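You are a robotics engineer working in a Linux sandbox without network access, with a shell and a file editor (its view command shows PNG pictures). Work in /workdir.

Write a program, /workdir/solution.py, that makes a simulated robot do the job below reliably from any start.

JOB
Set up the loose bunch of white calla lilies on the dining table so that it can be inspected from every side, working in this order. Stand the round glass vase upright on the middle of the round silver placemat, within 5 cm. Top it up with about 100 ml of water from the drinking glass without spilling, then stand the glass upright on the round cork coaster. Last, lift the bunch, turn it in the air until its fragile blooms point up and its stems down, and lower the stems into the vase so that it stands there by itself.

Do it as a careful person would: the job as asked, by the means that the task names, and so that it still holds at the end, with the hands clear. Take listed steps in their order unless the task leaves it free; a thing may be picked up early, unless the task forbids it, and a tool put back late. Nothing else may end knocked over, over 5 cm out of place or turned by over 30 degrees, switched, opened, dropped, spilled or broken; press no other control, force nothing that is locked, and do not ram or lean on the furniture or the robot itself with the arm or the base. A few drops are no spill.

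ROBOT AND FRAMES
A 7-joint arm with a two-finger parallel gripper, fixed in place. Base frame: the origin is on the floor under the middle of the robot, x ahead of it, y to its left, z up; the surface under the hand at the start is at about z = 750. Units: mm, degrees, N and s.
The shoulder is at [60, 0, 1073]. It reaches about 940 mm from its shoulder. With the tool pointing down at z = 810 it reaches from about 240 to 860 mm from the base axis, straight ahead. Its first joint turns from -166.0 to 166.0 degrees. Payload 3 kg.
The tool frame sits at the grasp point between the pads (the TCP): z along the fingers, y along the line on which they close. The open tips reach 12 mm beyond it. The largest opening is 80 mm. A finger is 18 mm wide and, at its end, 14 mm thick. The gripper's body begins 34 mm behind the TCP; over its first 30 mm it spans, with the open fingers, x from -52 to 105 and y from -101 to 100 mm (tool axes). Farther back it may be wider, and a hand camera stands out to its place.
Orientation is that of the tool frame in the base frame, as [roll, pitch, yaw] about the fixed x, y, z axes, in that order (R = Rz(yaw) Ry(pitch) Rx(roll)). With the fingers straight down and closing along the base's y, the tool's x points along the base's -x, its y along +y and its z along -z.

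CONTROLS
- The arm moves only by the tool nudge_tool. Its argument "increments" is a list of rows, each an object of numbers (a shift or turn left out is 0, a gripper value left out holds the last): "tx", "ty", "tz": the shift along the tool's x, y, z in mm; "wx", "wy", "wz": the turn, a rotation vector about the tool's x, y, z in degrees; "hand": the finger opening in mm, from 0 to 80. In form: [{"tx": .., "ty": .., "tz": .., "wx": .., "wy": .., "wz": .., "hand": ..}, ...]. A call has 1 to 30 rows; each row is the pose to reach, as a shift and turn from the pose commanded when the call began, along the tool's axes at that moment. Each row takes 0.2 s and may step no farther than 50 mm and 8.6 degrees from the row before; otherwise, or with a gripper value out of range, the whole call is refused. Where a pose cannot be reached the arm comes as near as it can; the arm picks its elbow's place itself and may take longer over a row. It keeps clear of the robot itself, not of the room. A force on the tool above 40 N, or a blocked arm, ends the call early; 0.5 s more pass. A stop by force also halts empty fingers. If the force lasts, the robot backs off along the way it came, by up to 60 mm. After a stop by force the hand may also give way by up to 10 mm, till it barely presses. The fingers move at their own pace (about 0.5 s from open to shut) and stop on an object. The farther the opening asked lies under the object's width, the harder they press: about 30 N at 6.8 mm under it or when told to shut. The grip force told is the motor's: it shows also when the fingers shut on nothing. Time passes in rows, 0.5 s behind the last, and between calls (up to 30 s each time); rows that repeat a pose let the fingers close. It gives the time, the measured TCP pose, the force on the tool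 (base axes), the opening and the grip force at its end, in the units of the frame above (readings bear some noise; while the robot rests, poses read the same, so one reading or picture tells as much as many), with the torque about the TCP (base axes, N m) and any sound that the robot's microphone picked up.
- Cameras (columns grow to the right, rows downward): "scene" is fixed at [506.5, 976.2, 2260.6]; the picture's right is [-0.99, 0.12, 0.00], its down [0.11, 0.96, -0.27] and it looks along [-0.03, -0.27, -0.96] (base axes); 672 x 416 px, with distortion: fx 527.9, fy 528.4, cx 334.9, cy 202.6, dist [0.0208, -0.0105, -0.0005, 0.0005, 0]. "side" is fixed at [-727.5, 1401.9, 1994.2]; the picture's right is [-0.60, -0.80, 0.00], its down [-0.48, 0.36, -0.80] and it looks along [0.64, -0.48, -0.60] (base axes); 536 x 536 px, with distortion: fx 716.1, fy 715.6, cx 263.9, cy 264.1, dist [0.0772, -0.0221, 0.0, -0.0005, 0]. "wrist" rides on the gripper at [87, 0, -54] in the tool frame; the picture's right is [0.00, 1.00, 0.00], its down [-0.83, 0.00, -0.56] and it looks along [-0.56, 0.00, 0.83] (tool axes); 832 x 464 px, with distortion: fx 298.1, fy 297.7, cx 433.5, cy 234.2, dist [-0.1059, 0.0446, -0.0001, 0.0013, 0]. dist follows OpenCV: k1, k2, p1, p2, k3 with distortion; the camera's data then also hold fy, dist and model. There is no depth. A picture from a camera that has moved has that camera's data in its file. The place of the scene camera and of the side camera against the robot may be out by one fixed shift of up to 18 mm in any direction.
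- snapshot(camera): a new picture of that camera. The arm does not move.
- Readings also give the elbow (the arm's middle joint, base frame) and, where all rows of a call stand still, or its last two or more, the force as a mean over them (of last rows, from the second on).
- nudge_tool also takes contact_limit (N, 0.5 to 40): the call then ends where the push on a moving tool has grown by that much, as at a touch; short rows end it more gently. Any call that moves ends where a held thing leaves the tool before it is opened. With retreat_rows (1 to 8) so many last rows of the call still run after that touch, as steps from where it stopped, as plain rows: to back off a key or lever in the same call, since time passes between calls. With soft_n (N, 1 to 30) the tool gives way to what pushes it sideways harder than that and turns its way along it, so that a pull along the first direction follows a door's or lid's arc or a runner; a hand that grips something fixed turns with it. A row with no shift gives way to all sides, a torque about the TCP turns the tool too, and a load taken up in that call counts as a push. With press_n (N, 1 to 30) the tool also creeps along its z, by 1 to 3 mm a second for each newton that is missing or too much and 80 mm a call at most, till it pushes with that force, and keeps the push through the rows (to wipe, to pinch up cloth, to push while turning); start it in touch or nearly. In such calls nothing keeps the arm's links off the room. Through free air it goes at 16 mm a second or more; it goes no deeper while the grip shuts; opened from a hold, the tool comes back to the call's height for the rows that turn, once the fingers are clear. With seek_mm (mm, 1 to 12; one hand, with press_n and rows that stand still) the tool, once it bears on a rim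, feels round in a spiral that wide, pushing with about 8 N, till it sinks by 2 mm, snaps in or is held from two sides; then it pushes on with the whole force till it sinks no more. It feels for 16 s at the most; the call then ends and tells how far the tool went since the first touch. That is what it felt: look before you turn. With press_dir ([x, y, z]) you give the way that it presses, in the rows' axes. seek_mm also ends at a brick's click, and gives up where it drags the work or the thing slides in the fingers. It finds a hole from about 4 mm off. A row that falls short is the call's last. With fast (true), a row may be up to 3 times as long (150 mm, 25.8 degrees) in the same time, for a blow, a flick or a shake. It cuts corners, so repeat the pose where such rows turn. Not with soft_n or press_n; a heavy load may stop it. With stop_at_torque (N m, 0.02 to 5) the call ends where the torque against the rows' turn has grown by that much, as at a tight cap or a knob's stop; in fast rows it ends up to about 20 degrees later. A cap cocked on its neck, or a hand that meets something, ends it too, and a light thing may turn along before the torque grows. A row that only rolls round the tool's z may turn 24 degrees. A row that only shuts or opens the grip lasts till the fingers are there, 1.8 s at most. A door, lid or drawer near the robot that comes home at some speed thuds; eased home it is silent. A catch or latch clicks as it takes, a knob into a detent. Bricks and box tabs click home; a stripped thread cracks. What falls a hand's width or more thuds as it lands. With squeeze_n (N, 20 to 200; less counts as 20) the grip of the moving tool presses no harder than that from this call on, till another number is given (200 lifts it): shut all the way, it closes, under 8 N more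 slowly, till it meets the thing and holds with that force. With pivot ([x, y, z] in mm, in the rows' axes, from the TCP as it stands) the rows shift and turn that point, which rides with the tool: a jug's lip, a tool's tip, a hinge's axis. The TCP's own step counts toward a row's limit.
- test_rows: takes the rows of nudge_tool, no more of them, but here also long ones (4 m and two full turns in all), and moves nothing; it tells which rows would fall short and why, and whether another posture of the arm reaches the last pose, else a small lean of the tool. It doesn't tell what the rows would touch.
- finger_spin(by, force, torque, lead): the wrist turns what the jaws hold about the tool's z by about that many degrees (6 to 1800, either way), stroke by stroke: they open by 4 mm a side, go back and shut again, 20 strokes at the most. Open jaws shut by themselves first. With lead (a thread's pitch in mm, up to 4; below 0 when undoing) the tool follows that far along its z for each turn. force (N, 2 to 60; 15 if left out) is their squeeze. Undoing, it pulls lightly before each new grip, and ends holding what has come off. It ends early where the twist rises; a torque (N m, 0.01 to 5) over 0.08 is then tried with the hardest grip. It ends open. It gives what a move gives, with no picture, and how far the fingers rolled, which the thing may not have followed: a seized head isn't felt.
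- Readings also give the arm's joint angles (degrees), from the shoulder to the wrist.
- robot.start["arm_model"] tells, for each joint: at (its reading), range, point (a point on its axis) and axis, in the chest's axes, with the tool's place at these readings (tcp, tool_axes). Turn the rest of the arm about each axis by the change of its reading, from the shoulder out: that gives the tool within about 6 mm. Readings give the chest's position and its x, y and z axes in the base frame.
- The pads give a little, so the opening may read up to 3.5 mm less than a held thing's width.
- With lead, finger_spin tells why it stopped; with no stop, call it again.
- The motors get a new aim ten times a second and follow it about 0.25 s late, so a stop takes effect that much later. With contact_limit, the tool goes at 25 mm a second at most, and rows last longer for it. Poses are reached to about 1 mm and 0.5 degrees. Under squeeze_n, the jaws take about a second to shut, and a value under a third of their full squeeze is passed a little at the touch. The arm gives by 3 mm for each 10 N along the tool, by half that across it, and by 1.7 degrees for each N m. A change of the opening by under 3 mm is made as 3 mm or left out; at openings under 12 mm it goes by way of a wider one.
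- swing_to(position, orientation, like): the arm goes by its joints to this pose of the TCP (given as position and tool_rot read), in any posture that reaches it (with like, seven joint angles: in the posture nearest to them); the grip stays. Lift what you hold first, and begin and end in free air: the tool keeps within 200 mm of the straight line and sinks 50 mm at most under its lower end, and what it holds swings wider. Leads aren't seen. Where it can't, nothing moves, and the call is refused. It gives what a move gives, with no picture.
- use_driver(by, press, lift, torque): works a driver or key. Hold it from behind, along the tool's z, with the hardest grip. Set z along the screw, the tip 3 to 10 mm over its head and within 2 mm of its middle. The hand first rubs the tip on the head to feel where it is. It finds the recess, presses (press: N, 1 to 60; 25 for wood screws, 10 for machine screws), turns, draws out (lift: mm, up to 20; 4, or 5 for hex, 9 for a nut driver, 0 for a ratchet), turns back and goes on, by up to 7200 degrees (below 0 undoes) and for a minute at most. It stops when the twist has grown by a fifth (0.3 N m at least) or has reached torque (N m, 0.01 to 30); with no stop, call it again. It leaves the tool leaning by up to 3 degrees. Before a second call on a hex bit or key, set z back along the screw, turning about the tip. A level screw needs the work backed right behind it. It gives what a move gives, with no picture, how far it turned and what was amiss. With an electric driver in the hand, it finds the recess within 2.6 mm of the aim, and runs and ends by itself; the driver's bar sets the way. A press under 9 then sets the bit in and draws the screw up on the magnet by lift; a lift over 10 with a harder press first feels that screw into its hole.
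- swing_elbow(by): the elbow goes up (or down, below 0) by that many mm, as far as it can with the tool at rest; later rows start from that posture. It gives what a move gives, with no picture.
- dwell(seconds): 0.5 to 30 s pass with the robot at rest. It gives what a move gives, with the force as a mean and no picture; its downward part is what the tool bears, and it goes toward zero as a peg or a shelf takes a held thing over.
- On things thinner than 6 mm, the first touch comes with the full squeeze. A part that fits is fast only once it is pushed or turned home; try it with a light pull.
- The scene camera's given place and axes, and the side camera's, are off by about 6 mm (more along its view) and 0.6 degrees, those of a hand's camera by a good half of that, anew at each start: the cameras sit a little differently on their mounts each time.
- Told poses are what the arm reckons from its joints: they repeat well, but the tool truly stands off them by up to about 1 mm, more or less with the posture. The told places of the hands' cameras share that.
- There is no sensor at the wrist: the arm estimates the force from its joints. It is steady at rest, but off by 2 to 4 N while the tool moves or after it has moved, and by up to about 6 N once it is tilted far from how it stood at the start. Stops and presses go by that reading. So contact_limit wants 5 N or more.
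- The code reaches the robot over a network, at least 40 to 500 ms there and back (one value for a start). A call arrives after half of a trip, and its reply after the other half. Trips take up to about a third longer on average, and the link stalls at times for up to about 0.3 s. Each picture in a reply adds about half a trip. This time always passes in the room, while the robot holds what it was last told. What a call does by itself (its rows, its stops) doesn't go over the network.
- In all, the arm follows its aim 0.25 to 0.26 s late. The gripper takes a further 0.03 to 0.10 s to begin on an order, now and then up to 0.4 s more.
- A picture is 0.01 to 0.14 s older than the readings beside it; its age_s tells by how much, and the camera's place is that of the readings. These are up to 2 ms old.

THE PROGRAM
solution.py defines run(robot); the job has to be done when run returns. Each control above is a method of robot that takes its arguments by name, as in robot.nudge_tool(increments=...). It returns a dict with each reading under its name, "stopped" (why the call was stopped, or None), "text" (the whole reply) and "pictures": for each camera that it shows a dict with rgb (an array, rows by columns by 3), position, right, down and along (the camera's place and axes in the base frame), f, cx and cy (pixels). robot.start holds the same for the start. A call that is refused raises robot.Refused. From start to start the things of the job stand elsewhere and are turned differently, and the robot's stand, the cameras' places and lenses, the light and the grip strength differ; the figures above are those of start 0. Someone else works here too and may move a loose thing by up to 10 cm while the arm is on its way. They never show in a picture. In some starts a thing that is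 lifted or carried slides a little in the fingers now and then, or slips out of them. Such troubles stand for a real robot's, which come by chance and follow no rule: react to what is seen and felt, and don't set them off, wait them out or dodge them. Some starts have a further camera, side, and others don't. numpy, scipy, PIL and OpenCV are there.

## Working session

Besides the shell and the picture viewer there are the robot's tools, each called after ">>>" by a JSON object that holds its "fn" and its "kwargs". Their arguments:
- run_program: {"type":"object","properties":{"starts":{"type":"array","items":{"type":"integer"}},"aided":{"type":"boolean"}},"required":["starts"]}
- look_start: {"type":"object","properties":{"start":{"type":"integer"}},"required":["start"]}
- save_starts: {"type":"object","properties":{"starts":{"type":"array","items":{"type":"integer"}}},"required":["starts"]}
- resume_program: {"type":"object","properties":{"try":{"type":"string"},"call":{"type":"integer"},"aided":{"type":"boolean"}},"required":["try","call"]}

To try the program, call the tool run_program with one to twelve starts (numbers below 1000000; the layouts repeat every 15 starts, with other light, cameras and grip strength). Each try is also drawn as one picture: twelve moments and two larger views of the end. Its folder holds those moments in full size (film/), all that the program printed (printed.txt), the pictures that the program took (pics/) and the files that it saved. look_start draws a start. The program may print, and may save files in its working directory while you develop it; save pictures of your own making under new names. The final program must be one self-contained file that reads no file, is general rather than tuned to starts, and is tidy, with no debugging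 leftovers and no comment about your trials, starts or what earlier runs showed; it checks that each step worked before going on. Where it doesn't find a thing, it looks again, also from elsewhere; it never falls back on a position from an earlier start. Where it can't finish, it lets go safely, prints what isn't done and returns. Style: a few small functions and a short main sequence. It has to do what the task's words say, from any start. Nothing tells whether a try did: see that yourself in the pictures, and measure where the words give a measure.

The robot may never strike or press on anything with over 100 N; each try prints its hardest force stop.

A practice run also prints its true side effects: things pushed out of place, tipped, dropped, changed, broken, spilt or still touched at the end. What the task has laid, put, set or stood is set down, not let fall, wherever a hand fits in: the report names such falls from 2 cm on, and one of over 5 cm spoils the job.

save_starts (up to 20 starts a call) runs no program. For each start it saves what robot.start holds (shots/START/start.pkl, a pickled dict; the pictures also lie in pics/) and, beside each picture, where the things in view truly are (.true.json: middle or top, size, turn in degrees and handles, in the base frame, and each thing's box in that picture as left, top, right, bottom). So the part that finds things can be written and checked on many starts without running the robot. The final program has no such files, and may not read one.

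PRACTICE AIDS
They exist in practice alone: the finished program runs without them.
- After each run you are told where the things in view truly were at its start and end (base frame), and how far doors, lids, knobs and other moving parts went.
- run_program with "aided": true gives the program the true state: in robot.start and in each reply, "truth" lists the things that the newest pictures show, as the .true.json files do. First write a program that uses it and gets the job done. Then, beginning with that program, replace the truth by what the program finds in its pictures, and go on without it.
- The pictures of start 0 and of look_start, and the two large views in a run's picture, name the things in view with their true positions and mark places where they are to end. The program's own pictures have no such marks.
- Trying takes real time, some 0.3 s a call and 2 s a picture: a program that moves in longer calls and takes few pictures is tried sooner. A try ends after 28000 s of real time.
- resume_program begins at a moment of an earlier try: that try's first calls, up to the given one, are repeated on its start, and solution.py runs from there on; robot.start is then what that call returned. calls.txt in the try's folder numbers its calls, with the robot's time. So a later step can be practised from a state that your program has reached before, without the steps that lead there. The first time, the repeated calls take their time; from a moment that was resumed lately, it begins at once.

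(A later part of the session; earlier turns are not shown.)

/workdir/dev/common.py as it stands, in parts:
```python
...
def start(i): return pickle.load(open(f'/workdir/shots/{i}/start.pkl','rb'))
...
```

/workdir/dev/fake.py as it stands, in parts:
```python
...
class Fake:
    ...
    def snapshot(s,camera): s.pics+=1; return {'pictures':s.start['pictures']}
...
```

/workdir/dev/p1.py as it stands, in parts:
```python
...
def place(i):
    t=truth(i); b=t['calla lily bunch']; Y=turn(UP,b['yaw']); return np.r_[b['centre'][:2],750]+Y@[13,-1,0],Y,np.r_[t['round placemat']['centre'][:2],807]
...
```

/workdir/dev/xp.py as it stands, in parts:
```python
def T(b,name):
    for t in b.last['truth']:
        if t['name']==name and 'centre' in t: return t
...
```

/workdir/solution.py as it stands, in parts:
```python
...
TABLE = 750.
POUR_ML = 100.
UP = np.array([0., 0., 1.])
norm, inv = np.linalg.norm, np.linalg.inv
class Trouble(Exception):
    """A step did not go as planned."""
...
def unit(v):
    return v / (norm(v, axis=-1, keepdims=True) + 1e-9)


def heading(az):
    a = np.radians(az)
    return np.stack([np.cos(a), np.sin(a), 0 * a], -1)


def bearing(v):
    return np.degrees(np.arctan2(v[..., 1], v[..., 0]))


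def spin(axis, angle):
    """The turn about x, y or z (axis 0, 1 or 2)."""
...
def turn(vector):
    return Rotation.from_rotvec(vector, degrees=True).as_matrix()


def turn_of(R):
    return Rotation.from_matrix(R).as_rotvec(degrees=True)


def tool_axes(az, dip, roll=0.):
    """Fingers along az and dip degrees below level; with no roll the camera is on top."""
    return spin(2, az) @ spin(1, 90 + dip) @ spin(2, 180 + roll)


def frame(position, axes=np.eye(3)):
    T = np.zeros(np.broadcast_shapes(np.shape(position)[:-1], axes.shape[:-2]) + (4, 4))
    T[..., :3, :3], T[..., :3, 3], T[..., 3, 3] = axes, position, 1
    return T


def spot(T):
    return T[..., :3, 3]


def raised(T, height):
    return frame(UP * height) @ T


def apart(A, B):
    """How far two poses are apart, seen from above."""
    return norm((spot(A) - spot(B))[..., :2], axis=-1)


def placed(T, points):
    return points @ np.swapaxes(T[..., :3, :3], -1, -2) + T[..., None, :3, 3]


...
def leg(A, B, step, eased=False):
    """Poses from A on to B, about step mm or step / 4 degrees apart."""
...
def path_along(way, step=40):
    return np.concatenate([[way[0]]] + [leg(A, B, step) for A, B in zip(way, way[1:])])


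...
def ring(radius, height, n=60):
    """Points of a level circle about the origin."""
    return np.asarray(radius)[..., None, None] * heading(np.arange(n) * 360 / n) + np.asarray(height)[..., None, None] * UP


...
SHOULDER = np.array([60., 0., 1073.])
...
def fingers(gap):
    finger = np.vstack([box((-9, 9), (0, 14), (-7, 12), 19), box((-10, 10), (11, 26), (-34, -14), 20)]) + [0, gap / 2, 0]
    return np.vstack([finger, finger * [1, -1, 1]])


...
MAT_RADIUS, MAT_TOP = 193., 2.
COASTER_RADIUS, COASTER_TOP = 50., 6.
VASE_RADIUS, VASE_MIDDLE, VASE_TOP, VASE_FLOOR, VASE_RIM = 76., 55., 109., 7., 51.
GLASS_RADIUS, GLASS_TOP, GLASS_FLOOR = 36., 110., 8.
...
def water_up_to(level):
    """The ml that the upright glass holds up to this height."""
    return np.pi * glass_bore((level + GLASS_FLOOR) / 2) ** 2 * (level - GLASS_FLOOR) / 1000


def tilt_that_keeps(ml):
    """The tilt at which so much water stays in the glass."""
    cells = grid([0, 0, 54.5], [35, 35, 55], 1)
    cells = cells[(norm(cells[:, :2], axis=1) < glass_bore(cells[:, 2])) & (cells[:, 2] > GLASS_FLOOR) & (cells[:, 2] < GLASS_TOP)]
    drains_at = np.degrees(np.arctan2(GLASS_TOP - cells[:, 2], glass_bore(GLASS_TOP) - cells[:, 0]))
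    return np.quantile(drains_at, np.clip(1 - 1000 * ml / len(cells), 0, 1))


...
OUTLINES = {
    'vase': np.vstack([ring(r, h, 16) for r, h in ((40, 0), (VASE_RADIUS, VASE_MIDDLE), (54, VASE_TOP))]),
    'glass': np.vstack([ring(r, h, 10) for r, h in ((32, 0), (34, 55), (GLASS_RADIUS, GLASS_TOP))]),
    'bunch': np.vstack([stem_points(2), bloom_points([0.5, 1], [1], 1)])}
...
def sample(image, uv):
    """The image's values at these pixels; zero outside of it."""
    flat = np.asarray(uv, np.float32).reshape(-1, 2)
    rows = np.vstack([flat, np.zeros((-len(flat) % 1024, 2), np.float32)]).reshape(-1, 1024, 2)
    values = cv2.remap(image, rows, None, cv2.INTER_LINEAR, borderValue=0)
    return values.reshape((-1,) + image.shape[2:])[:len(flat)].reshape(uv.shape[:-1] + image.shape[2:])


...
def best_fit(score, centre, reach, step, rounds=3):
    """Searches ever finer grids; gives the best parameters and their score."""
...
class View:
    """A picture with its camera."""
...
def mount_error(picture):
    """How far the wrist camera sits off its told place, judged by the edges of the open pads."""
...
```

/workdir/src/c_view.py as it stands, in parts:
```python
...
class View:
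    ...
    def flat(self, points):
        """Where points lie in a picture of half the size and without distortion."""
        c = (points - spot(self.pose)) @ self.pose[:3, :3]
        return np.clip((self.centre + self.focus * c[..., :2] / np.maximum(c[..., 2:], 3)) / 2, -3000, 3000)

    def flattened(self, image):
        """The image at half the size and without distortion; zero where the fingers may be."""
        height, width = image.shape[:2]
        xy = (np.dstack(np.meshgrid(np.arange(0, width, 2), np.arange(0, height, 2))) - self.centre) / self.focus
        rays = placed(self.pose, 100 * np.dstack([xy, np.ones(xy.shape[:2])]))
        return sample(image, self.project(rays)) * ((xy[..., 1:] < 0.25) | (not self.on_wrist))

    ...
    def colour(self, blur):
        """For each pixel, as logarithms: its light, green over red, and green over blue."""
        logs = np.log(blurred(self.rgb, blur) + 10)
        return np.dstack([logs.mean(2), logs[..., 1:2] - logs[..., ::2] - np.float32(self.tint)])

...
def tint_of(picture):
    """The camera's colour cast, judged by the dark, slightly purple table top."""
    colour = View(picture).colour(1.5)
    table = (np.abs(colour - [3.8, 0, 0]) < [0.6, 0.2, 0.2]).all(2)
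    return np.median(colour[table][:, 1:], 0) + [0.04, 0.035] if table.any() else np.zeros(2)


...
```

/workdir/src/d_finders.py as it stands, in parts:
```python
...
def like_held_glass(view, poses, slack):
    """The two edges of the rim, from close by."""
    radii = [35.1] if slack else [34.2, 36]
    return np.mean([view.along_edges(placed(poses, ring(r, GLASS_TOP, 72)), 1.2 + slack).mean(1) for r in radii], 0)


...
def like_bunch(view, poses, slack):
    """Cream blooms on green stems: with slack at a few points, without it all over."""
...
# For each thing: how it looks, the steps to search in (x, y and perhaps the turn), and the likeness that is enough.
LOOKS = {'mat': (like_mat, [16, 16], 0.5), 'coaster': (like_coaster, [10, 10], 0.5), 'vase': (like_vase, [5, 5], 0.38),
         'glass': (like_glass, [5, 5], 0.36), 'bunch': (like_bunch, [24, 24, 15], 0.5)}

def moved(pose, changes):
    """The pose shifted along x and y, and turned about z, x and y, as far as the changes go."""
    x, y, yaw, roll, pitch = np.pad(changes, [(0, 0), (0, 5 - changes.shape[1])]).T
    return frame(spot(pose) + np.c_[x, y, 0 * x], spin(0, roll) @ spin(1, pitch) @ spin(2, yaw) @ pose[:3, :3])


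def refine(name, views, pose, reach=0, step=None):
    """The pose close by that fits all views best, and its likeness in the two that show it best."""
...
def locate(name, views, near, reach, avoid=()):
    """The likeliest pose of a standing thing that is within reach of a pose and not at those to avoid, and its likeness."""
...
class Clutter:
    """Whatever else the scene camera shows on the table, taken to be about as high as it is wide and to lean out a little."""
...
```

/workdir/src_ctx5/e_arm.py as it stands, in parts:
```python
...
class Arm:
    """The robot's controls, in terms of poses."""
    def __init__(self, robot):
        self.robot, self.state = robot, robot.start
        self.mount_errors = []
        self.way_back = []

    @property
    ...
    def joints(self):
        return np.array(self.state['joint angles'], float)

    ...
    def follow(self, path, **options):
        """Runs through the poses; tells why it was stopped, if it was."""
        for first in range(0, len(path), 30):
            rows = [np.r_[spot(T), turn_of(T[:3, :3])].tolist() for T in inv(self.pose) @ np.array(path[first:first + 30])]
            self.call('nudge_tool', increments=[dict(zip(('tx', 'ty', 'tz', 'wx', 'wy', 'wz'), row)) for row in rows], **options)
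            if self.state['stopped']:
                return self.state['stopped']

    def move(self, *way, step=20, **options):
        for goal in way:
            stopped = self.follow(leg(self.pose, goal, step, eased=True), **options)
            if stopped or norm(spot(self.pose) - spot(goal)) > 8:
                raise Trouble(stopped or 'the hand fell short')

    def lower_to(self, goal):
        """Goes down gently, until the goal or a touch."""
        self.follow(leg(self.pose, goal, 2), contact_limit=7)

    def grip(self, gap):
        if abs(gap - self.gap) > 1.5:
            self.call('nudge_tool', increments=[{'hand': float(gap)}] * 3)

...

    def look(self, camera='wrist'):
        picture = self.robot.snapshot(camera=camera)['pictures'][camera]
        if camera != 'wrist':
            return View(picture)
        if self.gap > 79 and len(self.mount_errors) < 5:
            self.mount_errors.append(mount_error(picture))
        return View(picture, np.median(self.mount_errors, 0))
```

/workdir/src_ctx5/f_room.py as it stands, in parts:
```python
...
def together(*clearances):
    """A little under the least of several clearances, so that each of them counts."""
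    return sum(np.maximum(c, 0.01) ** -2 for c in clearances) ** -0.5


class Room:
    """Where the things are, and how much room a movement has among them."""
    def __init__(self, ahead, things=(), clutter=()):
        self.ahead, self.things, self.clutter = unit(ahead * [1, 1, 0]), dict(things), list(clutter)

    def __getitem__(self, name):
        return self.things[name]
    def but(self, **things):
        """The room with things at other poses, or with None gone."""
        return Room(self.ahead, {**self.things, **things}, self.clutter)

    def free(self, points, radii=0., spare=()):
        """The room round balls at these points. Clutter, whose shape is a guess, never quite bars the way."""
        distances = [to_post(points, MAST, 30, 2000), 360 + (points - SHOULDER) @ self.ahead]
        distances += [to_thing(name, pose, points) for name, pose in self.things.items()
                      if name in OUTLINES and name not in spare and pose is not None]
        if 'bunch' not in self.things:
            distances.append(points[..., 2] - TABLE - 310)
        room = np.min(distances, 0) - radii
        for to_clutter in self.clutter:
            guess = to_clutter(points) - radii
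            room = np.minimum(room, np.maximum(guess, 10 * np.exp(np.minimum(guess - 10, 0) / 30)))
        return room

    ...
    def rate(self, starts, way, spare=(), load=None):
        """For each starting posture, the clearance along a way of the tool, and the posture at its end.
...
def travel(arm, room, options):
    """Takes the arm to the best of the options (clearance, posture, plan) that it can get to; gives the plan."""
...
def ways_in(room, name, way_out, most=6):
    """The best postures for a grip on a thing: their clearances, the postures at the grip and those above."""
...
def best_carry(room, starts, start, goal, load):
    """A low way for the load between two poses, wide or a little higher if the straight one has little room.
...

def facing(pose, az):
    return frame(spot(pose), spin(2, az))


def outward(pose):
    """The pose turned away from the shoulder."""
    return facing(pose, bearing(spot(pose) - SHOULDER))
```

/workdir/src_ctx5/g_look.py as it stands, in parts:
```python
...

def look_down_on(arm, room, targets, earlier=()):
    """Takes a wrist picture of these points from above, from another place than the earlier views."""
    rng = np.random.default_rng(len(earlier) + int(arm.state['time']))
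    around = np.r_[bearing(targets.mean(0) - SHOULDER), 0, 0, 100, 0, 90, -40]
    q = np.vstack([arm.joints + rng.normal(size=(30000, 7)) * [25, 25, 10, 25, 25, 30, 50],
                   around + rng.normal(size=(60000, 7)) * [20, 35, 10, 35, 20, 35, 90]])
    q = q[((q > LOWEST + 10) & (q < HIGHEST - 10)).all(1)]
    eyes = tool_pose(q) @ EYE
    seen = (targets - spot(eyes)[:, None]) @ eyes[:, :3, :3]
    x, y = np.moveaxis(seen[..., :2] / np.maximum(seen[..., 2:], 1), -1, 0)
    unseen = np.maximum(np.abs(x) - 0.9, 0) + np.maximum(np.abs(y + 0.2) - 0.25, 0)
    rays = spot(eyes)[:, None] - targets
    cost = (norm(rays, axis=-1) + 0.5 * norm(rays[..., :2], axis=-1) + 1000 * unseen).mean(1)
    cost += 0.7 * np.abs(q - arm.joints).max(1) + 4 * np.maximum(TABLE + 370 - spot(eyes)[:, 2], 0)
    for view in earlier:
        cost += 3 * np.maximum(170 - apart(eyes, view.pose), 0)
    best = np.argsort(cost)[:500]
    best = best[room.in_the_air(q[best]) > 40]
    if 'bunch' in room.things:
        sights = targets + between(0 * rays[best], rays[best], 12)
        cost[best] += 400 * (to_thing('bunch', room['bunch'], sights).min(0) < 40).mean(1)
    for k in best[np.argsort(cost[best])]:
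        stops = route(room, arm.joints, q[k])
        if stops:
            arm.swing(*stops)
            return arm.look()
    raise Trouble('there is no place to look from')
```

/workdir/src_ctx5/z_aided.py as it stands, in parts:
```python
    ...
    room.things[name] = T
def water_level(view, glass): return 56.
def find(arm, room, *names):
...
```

```bash
cd /workdir && python3 - <<'E'
p='src/d_finders.py'; s=open(p).read()
s=s.replace("[16, 16], 0.5)","[16, 16], 0.4)").replace("[10, 10], 0.5)","[10, 10], 0.45)").replace("[5, 5], 0.38)","[5, 5], 0.42)").replace("[5, 5], 0.36)","[5, 5], 0.39)")
s=s.replace('''def water_level(''','''def in_the_fingers(name, view, tool, grip):
    """Where a held thing is, which may have slid or swung round the pads since it had that grip; and its likeness."""
    about = frame(placed(inv(grip), UP[None] * GLASS_TOP)[0] if name == 'glass' else 0 * UP)

    def poses(changes):
        return tool @ about @ frame(changes[:, :3], spin(1, changes[:, 3])) @ inv(about) @ inv(grip)

    if name == 'glass':
        rough, _ = best_fit(lambda changes: like_held_glass(view, poses(changes), 1.8), [0] * 4, [24, 0, 21, 20], [1.5, 1, 1.5, 4], 0)
        change, likeness = best_fit(lambda changes: like_held_glass(view, poses(changes), 0), rough, [2, 1.5, 2, 4], [0.7, 0.75, 0.7, 1.3])
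    else:
        like = LOOKS[name][0]
        change, likeness = best_fit(lambda changes: like(view, poses(changes), 0), [0] * 4, [8, 0, 8, 4], [4, 1, 4, 4])
    return poses(change[None])[0], likeness


def water_level(''')
open(p,'w').write(s)

p='src/e_arm.py'; s=open(p).read()
s=s.replace('''        self.mount_errors = []
        self.way_back = []
''','''        self.tints, self.mount_errors = {}, []
''')
s=s.replace('''    def lower_to(self, goal):
        """Goes down gently, until the goal or a touch."""
        self.follow(leg(self.pose, goal, 2), contact_limit=7)

''','')
s=s[:s.index("    def look(")]+'''    def look(self, camera='wrist'):
        picture = self.robot.snapshot(camera=camera)['pictures'][camera]
        if camera not in self.tints:
            self.tints[camera] = tint_of(picture)
        if camera == 'wrist' and self.gap > 79 and len(self.mount_errors) < 5:
            self.mount_errors.append(mount_error(picture))
        return View(picture, self.tints[camera], np.median(self.mount_errors or [0 * UP], 0) if camera == 'wrist' else None)
'''
open(p,'w').write(s)

p='src/f_room.py'; s=open(p).read()
s=s.replace('''        self.ahead, self.things, self.clutter = unit(ahead * [1, 1, 0]), dict(things), list(clutter)
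''','''        self.ahead, self.things, self.clutter = unit(ahead * [1, 1, 0]), dict(things), list(clutter)
        self.views = {}
''')
s=s.replace('''    def free(self''','''    def standing(self, name, pose):
        """The pose at the height of what the thing stands on there."""
        under = {'mat': (MAT_RADIUS, MAT_TOP), 'coaster': (COASTER_RADIUS, COASTER_TOP)} if name in OUTLINES else {}
        tops = [top for other, (radius, top) in under.items() if other in self.things and apart(pose, self[other]) < radius]
        return raised(pose, TABLE + max(tops, default=0) - pose[2, 3])

    def free(self''')
s=s.replace('''def facing(''','''def best_of(options, ample):
    """Of options (clearance for each posture, plan), tried until one is ample: the best clearances and the best plan."""
    clearances, best = -1, None
    for option, plan in options:
        best = plan if option.max() > np.max(clearances) else best
        clearances = np.maximum(clearances, option)
        if clearances.max() > ample:
            break
    return clearances, best


def facing(''')
open(p,'w').write(s)

p='src/g_look.py'; s=open(p).read()
s=s.replace("np.abs(y + 0.2) - 0.25","np.abs(y + 0.22) - 0.3")
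s+='''

def guess(arm, room, name):
    """Where to look for a thing: where the scene camera shows it, or else among the other things."""
    if name != 'glass':
        pose, likeness = locate(name, [arm.look('scene')], frame([*SHOULDER[:2], TABLE]), 1000)
        if likeness > 0.35:
            return pose
    others = [spot(pose) for other, pose in room.things.items() if other not in (name, 'bunch')]
    return frame([*np.mean(others or [spot(arm.pose)], 0)[:2], TABLE])


def survey(arm, room, *names):
    """Looks from above, from ever new places, until two views agree on where each of the things stands."""
    views, missing, rng = [], list(names), np.random.default_rng(0)
    expected = {name: room[name] if name in room.things else guess(arm, room, name) for name in names}
    for attempt in range(9):
        if attempt == 3:
            expected = {name: guess(arm, room, name) for name in missing}
        stray = heading(rng.uniform(0, 360)) * 60 * max(attempt - 4, 0)
        targets = np.vstack([placed(expected[name], WORTH_SEEING[name]) for name in missing]) + stray
        views.append(look_down_on(arm, room, targets, views))
        for name in list(missing) if attempt else ():
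            avoid = [room[other] for other in ('vase', 'mat') if other in room.things and name == 'glass']
            reach = 140 if name in room.things and attempt < 3 else 600
            pose, likeness = locate(name, views[-3:], room.standing(name, expected[name]), reach, avoid)
            if likeness > LOOKS[name][2]:
                room.things[name], _ = refine(name, views[-3:], room.standing(name, pose))
                room.views[name] = views[-3:]
                missing.remove(name)
        if not missing:
            return
    raise Trouble(f'the {missing[0]} is not to be seen standing anywhere')


def look_again(arm, room, name):
    """Makes sure that a thing is still there, if it is in view, and refines its place."""
    view = arm.look()
    if np.mean(sample(view.flattened(view.colour(1))[..., 0].copy(), view.flat(placed(room[name], OUTLINES[name]))) > 0) > 0.25:
        pose, likeness = locate(name, [view], room[name], 24)
        if likeness < 0.75 * LOOKS[name][2] or apart(pose, room[name]) > 14:
            raise Trouble(f'the {name} is no longer where it was')
        room.views[name] = room.views[name][-2:] + [view]
        room.things[name], _ = refine(name, room.views[name], pose)


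def first_survey(arm, room):
    """Finds all things of the job, and the clutter round them."""
    scenes = [(arm.look('scene'), arm.joints)]
    survey(arm, room, 'mat', 'coaster', 'vase', 'glass')
    room.ahead = unit((spot(room['vase']) - SHOULDER) * [1, 1, 0])
    survey(arm, room, 'bunch')
    scenes.append((arm.look('scene'), arm.joints))
    room.clutter = [Clutter(view, q, room.things) for view, q in scenes]
'''
s=s.replace('''def look_down_on''','''WORTH_SEEING = {'mat': ring(120, 0, 3), 'coaster': ring(0, 0, 2), 'vase': ring(0, 100, 2), 'glass': ring(0, 80, 2),
                'bunch': np.vstack([ring(0, 30, 2), ring(130, 240, 4)])}


def look_down_on''')
open(p,'w').write(s)
E
cat > src/h_hold.py <<'E'


# ---------------------------------------------------------------- holding a thing

# For each thing: the opening to come and go with, the one asked for the grip, the range that shows a hold,
# and the degrees by which the fingers have room to rise when the thing has swung round in them.
HOLDS = {'vase': (45, 80, (66, 76), 6), 'glass': (80, 0, (61, 73), 9), 'bunch': (26, 0, (8, 10.6), 4)}


class Hold:
    """The hand at a thing. Its way is a list of tool poses in the thing's frame, from the grip outward."""

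    def __init__(self, arm, room, name, way):
        self.arm, self.room, self.name, self.way = arm, room, name, way
        self.open, self.shut, self.gaps, self.play = HOLDS[name]
        self.grip, self.view, self.trail, self.way_out = way[0], None, [], []

    @property
    def pose(self):
        return self.arm.pose @ inv(self.grip)

    def take(self):
        arm, room, name, way = self.arm, self.room, self.name, self.way
        arm.grip(self.open)
        for k in range(len(way) - 1, 0, -1):
            arm.move(room[name] @ way[k], step=20 if k > 2 else 8)
            self.way_out = room[name] @ way[k:]
            look_again(arm, room, name)
        arm.move(room[name] @ way[1])
        arm.move(room[name] @ way[0], step=4, contact_limit=12)
        arm.grip(self.shut)
        self.trail = [room[name]]
        self.check()

    def check(self):
        """Feels that the thing is still held, and looks how it sits in the fingers."""
        if not self.gaps[0] < self.arm.gap < self.gaps[1]:
            self.trail, self.way_out = [], self.pose @ self.way[1:]
            raise Trouble(f'the {self.name} is not in the fingers')
        self.view = self.arm.look()
        pose, likeness = in_the_fingers(self.name, self.view, self.arm.pose, self.grip)
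        slip = inv(self.pose) @ pose
        if likeness > 0.3 and max(norm(spot(inv(self.grip) @ slip @ self.grip)), norm(turn_of(slip[:3, :3]))) > 2.5:
            self.grip = inv(pose) @ self.arm.pose

    def tool_for(self, pose):
        """The tool's pose that brings the thing's foot there, and the thing as upright as the hand has room for."""
        swing = turn_of(self.way[0][:3, :3] @ self.grip[:3, :3].T)
        rises = self.grip[2, 2] > self.way[0][2, 2]
        lean = swing * max(0, 1 - (self.play if rises else 25) / (norm(swing) + 1e-9))
        return pose @ frame(UP * 35 * np.radians(norm(lean)), turn(lean)) @ self.grip

    def bring(self, start, goal, leg_length):
        for pose in leg(start, goal, leg_length):
            going_down = {'contact_limit': 15} if pose[2, 3] < start[2, 3] - 1 else {}
            self.arm.move(self.tool_for(pose), step=8, **going_down)
            self.check()

    def carry(self, *poses, leg_length=50):
        """Takes the thing through these poses in short legs, with a check after each."""
        for pose in poses:
            self.trail.append(pose)
            self.bring(self.trail[-2], pose, leg_length)

    def go_back(self):
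        """Takes the thing back the way it came, to above where it stood."""
        if len(self.trail) > 2:
            self.trail[-1] = facing(self.pose, bearing(self.pose[:3, 0]))
        while len(self.trail) > 2:
            self.bring(self.trail.pop(), self.trail[-1], 50)

    def put_down(self, goal):
        """Lowers the thing until it stands; what lean it has left is taken out as its foot comes to bear."""
        touch = self.tool_for(goal)
        stand = frame(spot(goal @ self.grip) - 2 * UP, touch[:3, :3])
        self.arm.follow(path_along([self.arm.pose, touch, stand], 2)[1:], contact_limit=12)
        if self.arm.pose[2, 3] > stand[2, 3] + 6:
            self.arm.follow(leg(self.arm.pose, stand, 1.5), contact_limit=12)
        if self.arm.pose[2, 3] > stand[2, 3] + 20:
            raise Trouble(f'something is in the way of the {self.name}')
        self.room.things[self.name], self.trail, self.way_out = goal, [], goal @ self.way[1:]

    def let_go(self):
        """Opens the fingers and withdraws, after putting back what they still hold."""
        try:
            if self.trail:
                self.go_back()
                self.put_down(self.trail[0])
        finally:
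            self.arm.grip(self.open)
            self.arm.move(*self.way_out, step=10)


@contextmanager
def holding(arm, room, name, options):
    """Takes a thing by the best of the options (clearance, posture, (pose, way)), and lets go of it whatever happens."""
    room.things[name], way = travel(arm, room, options)
    hold = Hold(arm, room, name, way)
    try:
        hold.take()
        yield hold
    finally:
        hold.let_go()
E
git mv 2>/dev/null; rm src/h_steps.py; cat > src/i_steps.py <<'E'


# ---------------------------------------------------------------- the vase

VASE_CARRY = 18


def vase_goal(room):
    """Near the middle of the mat: a little away from the bunch, to leave room for the wrist, or just within reach."""
    middle = spot(room['mat'])
    shift = SHOULDER - middle if apart(room['mat'], frame(SHOULDER)) > 790 else middle - spot(room['bunch'])
    return outward(frame(middle + 25 * heading(bearing(shift)) + UP * MAT_TOP))


def carry_to_mat(room, starts, vase, grip):
    return best_carry(room, starts, raised(vase, VASE_CARRY), raised(vase_goal(room), VASE_CARRY - MAT_TOP), ('vase', grip))


def plan_vase(room):
    """Ways to take the vase from inside, with the fingers as steep as the reach allows, and to carry it to the mat."""
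    vase, options = outward(room['vase']), []
    for dip, rolls in ((90, range(0, 360, 30)), (84, (0, 180)), (77, (0, 180)), (68, (0, 180))):
        for roll in rolls:
            way = frame([[0, 0, 0], [0, 0, 35], [-15, 0, 90], [-50, 0, 170]]) @ frame(UP * (VASE_TOP - 4), tool_axes(0, dip, roll))
            coming, at_grip, above = ways_in(room, 'vase', vase @ way, most=12)
            if len(coming):
                going, there, _ = carry_to_mat(room, at_grip, vase, way[0])
                leaving, _ = room.rate(there, vase_goal(room) @ way, spare=['vase'])
                options += [(c, q, (vase, way)) for c, q in zip(together(coming, going, leaving), above)]
        if any(option[0] > 8 for option in options):
            break
    return options


def stand_vase_on_mat(arm, room, water):
    with holding(arm, room, 'vase', plan_vase(room)) as hold:
        hold.carry(*carry_to_mat(room, arm.joints[None], room['vase'], hold.grip)[2])
        hold.put_down(vase_goal(room))


# ---------------------------------------------------------------- the glass

GLASS_WAY = frame([[-5, 0, 56], [-60, 0, 67], [-80, 0, 131], [-80, 0, 276]], tool_axes(0, 12))
GLASS_LOAD, GLASS_CARRY = ('glass', GLASS_WAY[0]), 28
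LIP = np.array([GLASS_RADIUS, 0, GLASS_TOP])


class Water:
    """The ml that were in the glass at first, and those that have gone into the vase."""
    at_first, poured = None, 0.

    @property
    def enough(self):
        return self.poured > 0.87 * POUR_ML


def pouring(vase, tilt, swerve=0):
    """The glass's pose at a tilt toward the vase's x axis.

    From 24 degrees on its lip is over the mouth, and it goes round the vase by swerve degrees.
    """
    lip = [-18 - 3.5 * max(24 - tilt, 0), 0, VASE_TOP + 13 + 36 / np.tan(np.radians(max(tilt, 24)))]
    return facing(vase, bearing(vase[:3, 0]) + swerve * np.clip((tilt - 24) / 55, 0, 1)) @ frame(lip, spin(1, tilt)) @ frame(-LIP)


def pours(room, starts, glass):
    """Ways to bring the glass low to the side of the vase and to pour away from the hand."""
    for az in bearing(glass[:3, 0]) + np.array(sorted(range(-120, 121, 15), key=abs)):
        vase = facing(room['vase'], az)
        beside = raised(pouring(vase, 0), vase[2, 3] + GLASS_CARRY - pouring(vase, 0)[2, 3])
        going, there, carry = best_carry(room, starts, raised(glass, GLASS_CARRY), beside, GLASS_LOAD)
        for swerve in (0, -40, 40) if going.max() > 2.5 else (0,):
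            tilts = [beside] + [pouring(vase, tilt, swerve) for tilt in (0, 24, 45, 65, 85)]
            tilting, _ = room.rate(there, tilts @ GLASS_WAY[0], spare=['vase'], load=GLASS_LOAD)
            yield together(going, tilting), ([*carry, pouring(vase, 0)], az, swerve)
            if tilting.max() > 12:
                break


def set_downs(room, starts, glass):
    """Ways to bring the glass to the coaster and to withdraw from it there."""
    for az in bearing(glass[:3, 0]) + np.array(sorted(range(-135, 136, 15), key=abs)):
        goal = raised(facing(room['coaster'], az), COASTER_TOP)
        going, there, carry = best_carry(room, starts, raised(glass, GLASS_CARRY), raised(goal, GLASS_CARRY - 4), GLASS_LOAD)
        leaving, _ = room.but(glass=goal).rate(there, goal @ GLASS_WAY, spare=['glass'])
        yield together(going, leaving), (carry, goal)


def plan_glass(room, water):
    """Ways to take the glass from the side from which the rest can be done."""
    grips = [(glass, *ways_in(room, 'glass', glass @ GLASS_WAY)) for glass in facing(room['glass'], np.arange(0, 360, 15))]
    options = []
    for glass, coming, at_grip, above in sorted(grips, key=lambda grip: -max(grip[1], default=0))[:8]:
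        if len(coming):
            errands = [set_downs] if water.enough else [pours, set_downs]
            clearances = together(coming, *(best_of(errand(room, at_grip, glass), 12)[0] for errand in errands))
            options += [(c, q, (glass, GLASS_WAY)) for c, q in zip(clearances, above)]
    return options


def measure_water(hold):
    """The ml in the glass, looked at from several heights above where it stood."""
    levels = []
    for height in (GLASS_CARRY, GLASS_CARRY - 8, GLASS_CARRY + 10, GLASS_CARRY):
        hold.bring(hold.pose, raised(hold.trail[0], height), 50)
        level = water_level(hold.view, in_the_fingers('glass', hold.view, hold.arm.pose, hold.grip)[0])
        agreeing = [other for other in levels if level is not None and abs(other - level) < 3]
        if agreeing:
            return water_up_to(np.mean(agreeing + [level]))
        levels += [] if level is None else [level]


def pour(hold, vase, swerve, now_ml, keep_ml):
    """Tilts the glass over the vase, in stages with a look between them, until keep_ml are left; then rights it."""
    def tilt_through(tilts, pause=0):
        path = path_along([hold.arm.pose] + [pouring(vase, tilt, swerve) @ hold.grip for tilt in tilts], 7)
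        stopped = hold.arm.follow([*path[1:], *[path[-1]] * pause])
        hold.check()
        if stopped:
            raise Trouble(stopped)

    first, last = tilt_that_keeps(now_ml) - 8, tilt_that_keeps(keep_ml)
    try:
        tilt_through(np.linspace(0, 24, 16))
        tilt_through(np.linspace(24, first, 20))
        tilt_through(np.linspace(first, last - 5, 22))
        tilt_through(np.linspace(last - 5, last, 7), pause=12)
        tilt_through([last], pause=8)
    finally:
        if hold.trail:
            tilt_through(np.linspace(np.degrees(np.arccos(hold.pose[2, 2])), 0, 8))


def top_up_vase(hold, water):
    arm, room = hold.arm, hold.room
    hold.carry(raised(room['glass'], GLASS_CARRY))
    for _ in range(3):
        now_ml = measure_water(hold)
        if now_ml is not None:
            water.at_first = water.at_first or now_ml
            water.poured = water.at_first - now_ml
        if water.enough:
            return
        clearance, (carry, az, swerve) = best_of(pours(room, arm.joints[None], room['glass']), 12)
        if now_ml is None or clearance < 2:
            raise Trouble('the water is not to be seen' if now_ml is None else 'there is no room to pour')
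        hold.carry(*carry[1:])
        look_again(arm, room, 'vase')
        pour(hold, facing(room['vase'], az), swerve, now_ml, water.at_first - POUR_ML)
        water.poured = POUR_ML
        hold.go_back()


def pour_and_put_glass_away(arm, room, water):
    arm.grip(80)
    with holding(arm, room, 'glass', plan_glass(room, water)) as hold:
        if not water.enough:
            top_up_vase(hold, water)
        clearance, (carry, goal) = best_of(set_downs(room, arm.joints[None], room['glass']), 12)
        if clearance < 2:
            raise Trouble('there is no room to put the glass down')
        hold.carry(*carry)
        hold.put_down(goal)


# ---------------------------------------------------------------- the bunch

OVER_THE_RIM = VASE_TOP + 28
# The bunch can be held, above the height of the vase's rim, by the bare part of either of two outer stems.
# For each grip, in the bunch's axes: the room between hand and blooms; the hand's side, dip and roll; the TCP;
# and the way out from under the blooms, as shifts and turns.
UNDER_THE_BLOOMS = [[28, 12, -5, -2, -4, -7], [74, 16, -8, -2, -10, -13], [135, 5, -2, 1, -17, -17], [210, 4, 48, 0, -17, -25]]
STEM_GRIPS = [
    (12, [18, -14, 21], [47, 39.5, 122], UNDER_THE_BLOOMS),
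    (6, [15, -14, 23], [47, 39.5, 122], UNDER_THE_BLOOMS),
    (3, [12, -14, 25], [47, 39.5, 122], UNDER_THE_BLOOMS),
    (12, [75, -14, 20], [-14.5, 52, 122], [[0, 25, 1, 3, 1, 6], [-9, 52, 6, 3, 2, 22], [-38, 87, 7, 9, 2, 38], [-55, 156, 30, 13, 3, 45]]),
    (12, [88, -3, -165], [-15.5, 52, 123], [[-3, 38, 4, 4, -2, 4], [-18, 68, 4, 14, -6, 12], [-30, 92, 4, 20, -14, 21], [-33, 156, 20, 30, -16, 28]]),
    (5, [26, -3, -163], [47, 40.5, 123], [[25, 10, -3, 3, -12, -5], [57, 23, -3, 5, -19, -3], [100, 28, -2, 9, -26, 2], [165, 47, 25, 8, -24, 3]]),
    (4, [44, -6, -179], [46, 42, 122], [[25, 27, 2, 6, -5, 4], [50, 49, 3, 13, -13, 2], [85, 50, 5, 14, -19, 3], [152, 52, 39, 16, -20, 3]]),
    (4, [127, -6, 171], [-17.5, 49, 123], [[-25, 38, 10, 4, -1, -2], [-40, 70, 11, 7, -2, -2], [-40, 94, 14, 13, -7, -2], [-57, 154, 46, 14, -11, -4]])]


def stem_way(angles, tcp, steps):
    axes = tool_axes(angles[0] + 180, *angles[1:])
    way = [frame(np.add(tcp, step[:3]), turn(step[3:]) @ axes) for step in [[0] * 6] + steps]
    return np.array(way + [raised(way[-1], 200)])


def seatings(room, starts, way):
    """Ways to bring the bunch into the vase, each with another turn, and to withdraw from it there."""
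    bunch = room['bunch']
    for az in range(0, 360, 10):
        goal = raised(facing(room['vase'], az), VASE_FLOOR)
        carry = [bunch, raised(bunch, OVER_THE_RIM), raised(goal, OVER_THE_RIM - VASE_FLOOR), goal]
        going, there = room.rate(starts, carry @ way[0], spare=['vase'], load=('bunch', way[0]))
        leaving = room.but(bunch=goal).rate(there, goal @ way, spare=['bunch'])[0] if going.max() > 1 else going
        yield together(going, leaving), carry


def plan_bunch(room):
    """Ways to take the bunch by a stem from which it can be seated."""
    options = []
    for at_blooms, *grip in STEM_GRIPS:
        way = stem_way(*grip)
        coming, at_grip, above = ways_in(room, 'bunch', room['bunch'] @ way)
        if len(coming):
            clearances = 2 * together(at_blooms, coming, best_of(seatings(room, at_grip, way), 20)[0])
            options += [(c, q, (room['bunch'], way)) for c, q in zip(clearances, above)]
        if any(option[0] > 7 for option in options):
            break
    return options


def set_bunch_in_vase(arm, room, water):
    with holding(arm, room, 'bunch', plan_bunch(room)) as hold:
        clearance, (bunch, lifted, over_vase, goal) = best_of(seatings(room, arm.joints[None], hold.way), 20)
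        if clearance < 1:
            raise Trouble('there is no room to seat the bunch')
        hold.carry(raised(bunch, 20), lifted, over_vase, leg_length=110)
        hold.carry(raised(goal, 22))
        hold.put_down(goal)
E
cat > src/j_run.py <<'E'


# ---------------------------------------------------------------- the job

def bunch_in_vase(room):
    return apart(room['bunch'], room['vase']) < 55


def take_stock(arm, room):
    """Finds out where everything stands now. The blooms hide the vase once the bunch is in it."""
    if not room.clutter:
        first_survey(arm, room)
    elif bunch_in_vase(room) and stands_in_vase(arm, room):
        survey(arm, room, 'mat', 'coaster', 'glass')
    else:
        survey(arm, room, 'mat', 'coaster', 'vase', 'glass')
        survey(arm, room, 'bunch')


def stands_in_vase(arm, room):
    """Whether the bunch is seen standing where it was seated, upright or leaning on the rim."""
    views = []
    for _ in range(2):
        views.append(look_down_on(arm, room, placed(room['bunch'], WORTH_SEEING['bunch']), views))
    rough, _ = best_fit(lambda changes: sum(like_bunch(view, moved(room['bunch'], changes), 0) for view in views),
                        [0] * 5, [0, 0, 20, 28, 28], [10, 10, 20, 7, 7], 0)
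    room.things['bunch'], likeness = refine('bunch', views, moved(room['bunch'], rough[None])[0], step=[20, 20, 16, 16, 16])
    return likeness > 0.4 and bunch_in_vase(room)


def still_to_do(room, water):
    """The parts of the job that are not done, in order, each with the step that does it."""
    known = len(room.things) == len(LOOKS)
    parts = [('stand the vase on the mat', stand_vase_on_mat, known and apart(room['vase'], room['mat']) < 42),
             ('top up the vase', pour_and_put_glass_away, water.enough),
             ('stand the glass on the coaster', pour_and_put_glass_away, known and apart(room['glass'], room['coaster']) < 14),
             ('stand the bunch in the vase', set_bunch_in_vase, known and bunch_in_vase(room))]
    return {part: step for part, step, done in parts if not done}


def run(robot):
    warnings.simplefilter('ignore')
    arm, water = Arm(robot), Water()
    room = Room(spot(arm.pose) - SHOULDER)
    arm.look()
    for _ in range(12):
        try:
            take_stock(arm, room)
            steps = list(still_to_do(room, water).values())
            if not steps:
                print(f'Done; {water.poured:.0f} ml went into the vase.')
                return
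            steps[0](arm, room, water)
        except Trouble as trouble:
            print(f'Trying again: {trouble}.')
    print('Not done:', ', '.join(still_to_do(room, water)) or 'the last check')
E
mv src/z_aided.py src_ctx5/z_old.py
cat > src/z_log.py <<'E'


import pickle, time, traceback
NAMES = {'mat': 'round placemat', 'coaster': 'cork coaster', 'vase': 'glass vase', 'glass': 'drinking glass', 'bunch': 'calla lily bunch'}
LOG, TRUTH, TAG, TRACE = [], {}, [''], []
def note_truth(truth):
    for t in truth or ():
        for k, n in NAMES.items():
            if t['name'] == n and 'centre' in t: TRUTH[k] = t
def true_pose(name):
    t = TRUTH[name]; T = frame(np.r_[t['centre'][:2], TABLE], spin(2, t['yaw']))
    return T @ frame([13, -1, 0]) if name == 'bunch' else T
def tr(*a): TRACE.append(' '.join(map(str, a)))
class Spy:
    def __init__(self, robot):
        self.r, self.start, self.Refused, self.last = robot, robot.start, robot.Refused, robot.start
        note_truth(robot.start.get('truth'))
    def __getattr__(self, name):
        def call(**kw):
            reply = getattr(self.r, name)(**kw); old = dict(TRUTH); note_truth(reply.get('truth'))
            if name == 'snapshot':
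                LOG.append(dict(camera=kw['camera'], tag=TAG[0], truth=dict(TRUTH), q=self.last['joint angles'], p=self.last['position'], rot=self.last['tool_rot'], gap=self.last['finger_gap'], time=self.last['time']))
            else:
                self.last = reply
                if reply['stopped']:
                    tr('STOP', TAG[0], reply['time'], reply['stopped'][:90], np.round(reply['position']), reply['force'])
                    if 'as much as was asked' not in reply['stopped']: print(TRACE[-1])
                if name == 'swing_to' and np.abs(np.subtract(reply['joint angles'], kw['like'])).max() > 6: tr('swing off', np.subtract(reply['joint angles'], kw['like']).round())
            for k in old:
                d = np.subtract(TRUTH[k]['centre'], old[k]['centre'])
                if k != TAG[0] and norm(d) > 3:
                    tr('MOVED', k, d, 'in', TAG[0], 't', self.last['time'], 'tcp', np.round(self.last['position']), 'from', old[k]['centre'], 'yaw', old[k]['yaw'], TRUTH[k]['yaw'], 'pic', len(LOG)); print(TRACE[-1])
            return reply
        return call
def _err(room, n):
    if n not in TRUTH: return '%s %s' % (n[:2], spot(room[n]).round())
    d = spot(room[n]) - spot(true_pose(n))
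    return '%s %.0f,%.0f' % (n[:2], d[0], d[1]) + (' %.0f°' % turn_of(room[n][:3, :3] @ true_pose(n)[:3, :3].T)[2] if n == 'bunch' else '')
def _wrap(name, after, owner=None):
    f = getattr(owner, name) if owner else globals()[name]
    def g(*a, **k):
        t = time.process_time(); r = f(*a, **k); after(r, time.process_time() - t, *a); return r
    setattr(owner, name, g) if owner else globals().__setitem__(name, g)
_wrap('survey', lambda r, t, arm, room, *names: tr('survey t', arm.state['time'], 'pic', len(LOG), *[_err(room, n) for n in names], 'cpu %.0f' % t))
_wrap('locate', lambda r, t, name, views, *a: tr('   locate', name, len(views), spot(r[0]).round(), '%.2f' % r[1]))
_wrap('look_again', lambda r, t, arm, room, n: tr('  again pic', len(LOG), _err(room, n)))
_wrap('measure_water', lambda r, t, hold: (tr('water', r), WATER.append(r and round(r))))
_wrap('water_level', lambda r, t, *a: tr('   level', r, 'pic', len(LOG)))
_wrap('stands_in_vase', lambda r, t, arm, room: tr('in vase', r, spot(room['bunch']).round(), 'lean %.0f' % np.degrees(np.arccos(room['bunch'][2, 2]))))
_wrap('best_of', lambda r, t, *a: len(r[0]) == 1 and tr('  best_of %.1f cpu %.0f' % (r[0][0], t)))
_wrap('travel', lambda r, t, arm, room, options: tr('travel t', arm.state['time'], 'best %.1f' % max(o[0] for o in options), 'az %.0f' % bearing(r[0][:3, 0]), 'grip', spot(r[1][0]).round(), arm.joints.round()))
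_wrap('put_down', lambda r, t, h, goal: tr('put_down t', h.arm.state['time'], 'az %.0f' % bearing(goal[:3, 0]), 'off', (spot(h.arm.pose) - spot(goal @ h.grip)).round(1), h.arm.state['force']), Hold)
WATER, SLIP = [], {}
def _fingers(r, t, name, view, tool, grip):
    pose, s = r; T = TRUTH.get(name); g = inv(pose) @ tool
    tr('   held', name, 'pic', len(LOG), '%.2f' % s, 'tcp in thing', spot(g).round(1), 'dip %.1f' % -np.degrees(np.arcsin(g[2, 2])), 'tilt %.1f' % np.degrees(np.arccos(pose[2, 2])), 'low %.0f' % (pose[2, 3] - TABLE),
       *(['| true', T['tilt'], T['foot_top_z'][0] - 750, 'err', (placed(pose, UP[None] * 55)[0] - T['centre']).round() if name != 'bunch' else ''] if T else []))
_wrap('in_the_fingers', _fingers)
_wrap('check', lambda r, t, h: SLIP.__setitem__(h.name, '%.0fmm %.0f°' % (norm(spot(h.grip) - spot(h.way[0])), norm(turn_of(h.grip[:3, :3] @ h.way[0][:3, :3].T)))), Hold)
_holding = holding
def holding(arm, room, name, options):
    TAG[0] = name; return _holding(arm, room, name, options)
_run = run
def run(robot):
    try:
        _run(Spy(robot)); print('water', WATER, 'slip', SLIP, 'pics', len(LOG))
    finally:
        pickle.dump(LOG, open('log.pkl', 'wb')); open('trace.txt', 'w').write('\n'.join(TRACE) + '\n')
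E
sh build.sh src/z_log.py; export OMP_NUM_THREADS=1 OPENBLAS_NUM_THREADS=1; python3 -c "exec(open('solution.py').read())"; wc solution.py
```

```text
 1342  8492 65904 solution.py
```

>>> {"fn": "run_program", "kwargs": {"starts": [0], "aided": true}}

```text
start 0: the program ran to its end; ended at 396 s after 292 calls; force stops 0; side effects: none; picture: runs/031_start0/film.png
truly, at the start (base frame, mm): glass vase middle [310.0, 500.0, 805.0], turned -90.0 degrees; round placemat middle [616.0, 484.0, 751.0], turned -90.0 degrees; drinking glass middle [178.0, 259.0, 805.0], turned -179.0 degrees; cork coaster middle [136.0, 401.0, 753.0], turned -156.0 degrees; calla lily bunch middle [399.0, 842.0, 903.0], turned -90.0 degrees; glass vase top [310.0, 500.0, 757.0], turned -90.0 degrees
truly, at the end (base frame, mm): glass vase middle [617.0, 478.0, 806.0], turned -117.0 degrees; round placemat middle [616.0, 484.0, 751.0], turned -90.0 degrees; drinking glass middle [140.0, 398.0, 811.0], turned -177.0 degrees; cork coaster middle [136.0, 401.0, 753.0], turned -156.0 degrees; calla lily bunch middle [615.0, 489.0, 918.0], turned -107.0 degrees; glass vase top [618.0, 478.0, 759.0], turned -117.0 degrees; dial middle [-40.0, 310.0, 798.0], turned to 0.0 degrees (shut 0.0, open 355.0); mobile phone middle [-50.0, 425.0, 754.0], turned -159.0 degrees; pen middle [-20.0, 535.0, 755.0], turned 12.0 degrees; kitchen timer middle [-40.0, 310.0, 767.0], turned 180.0 degrees; water jug middle [-270.0, 370.0, 855.0], turned 110.0 degrees; notebook middle [-40.0, 680.0, 756.0], turned -170.0 degrees
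truly, parts that move: dial turns from 0 (shut) to 355 (open) degrees: 0 at the start, 0 to 0 on the way, 0 at the end; escape key slides from 0 (shut) to 2 (open) mm: -0 at the start, -0 to -0 on the way, -0 at the end; grave key slides from 0 (shut) to 2 (open) mm: -0 at the start, -0 to -0 on the way, -0 at the end; dim key slides from 0 (shut) to 2 (open) mm: -0 at the start, -0 to -0 on the way, -0 at the end; 1 key slides from 0 (shut) to 2 (open) mm: -0 at the start, -0 to -0 on the way, -0 at the end; tab key slides from 0 (shut) to 2 (open) mm: -0 at the start, -0 to -0 on the way, -0 at the end; bright key slides from 0 (shut) to 2 (open) mm: -0 at the start, -0 to -0 on the way, -0 at the end; 2 key slides from 0 (shut) to 2 (open) mm: -0 at the start, -0 to -0 on the way, -0 at the end
Trying again: the bunch is no longer where it was.
MOVED vase [-2.  6.  5.] in bunch t 347.8 tcp [637. 422. 969.] from [621.0, 460.0, 806.0] yaw -114.0 -116.0 pic 107
MOVED vase [ 0.  1. -5.] in bunch t 350.3 tcp [637. 425. 928.] from [619.0, 466.0, 811.0] yaw -116.0 -117.0 pic 108
MOVED vase [-1. 10.  0.] in bunch t 356.0 tcp [636. 426. 880.] from [619.0, 467.0, 806.0] yaw -117.0 -117.0 pic 110
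Done; 106 ml went into the vase.
water [159, 53] slip {'vase': '2mm 2°', 'glass': '4mm 4°', 'bunch': '25mm 3°'} pics 118
```

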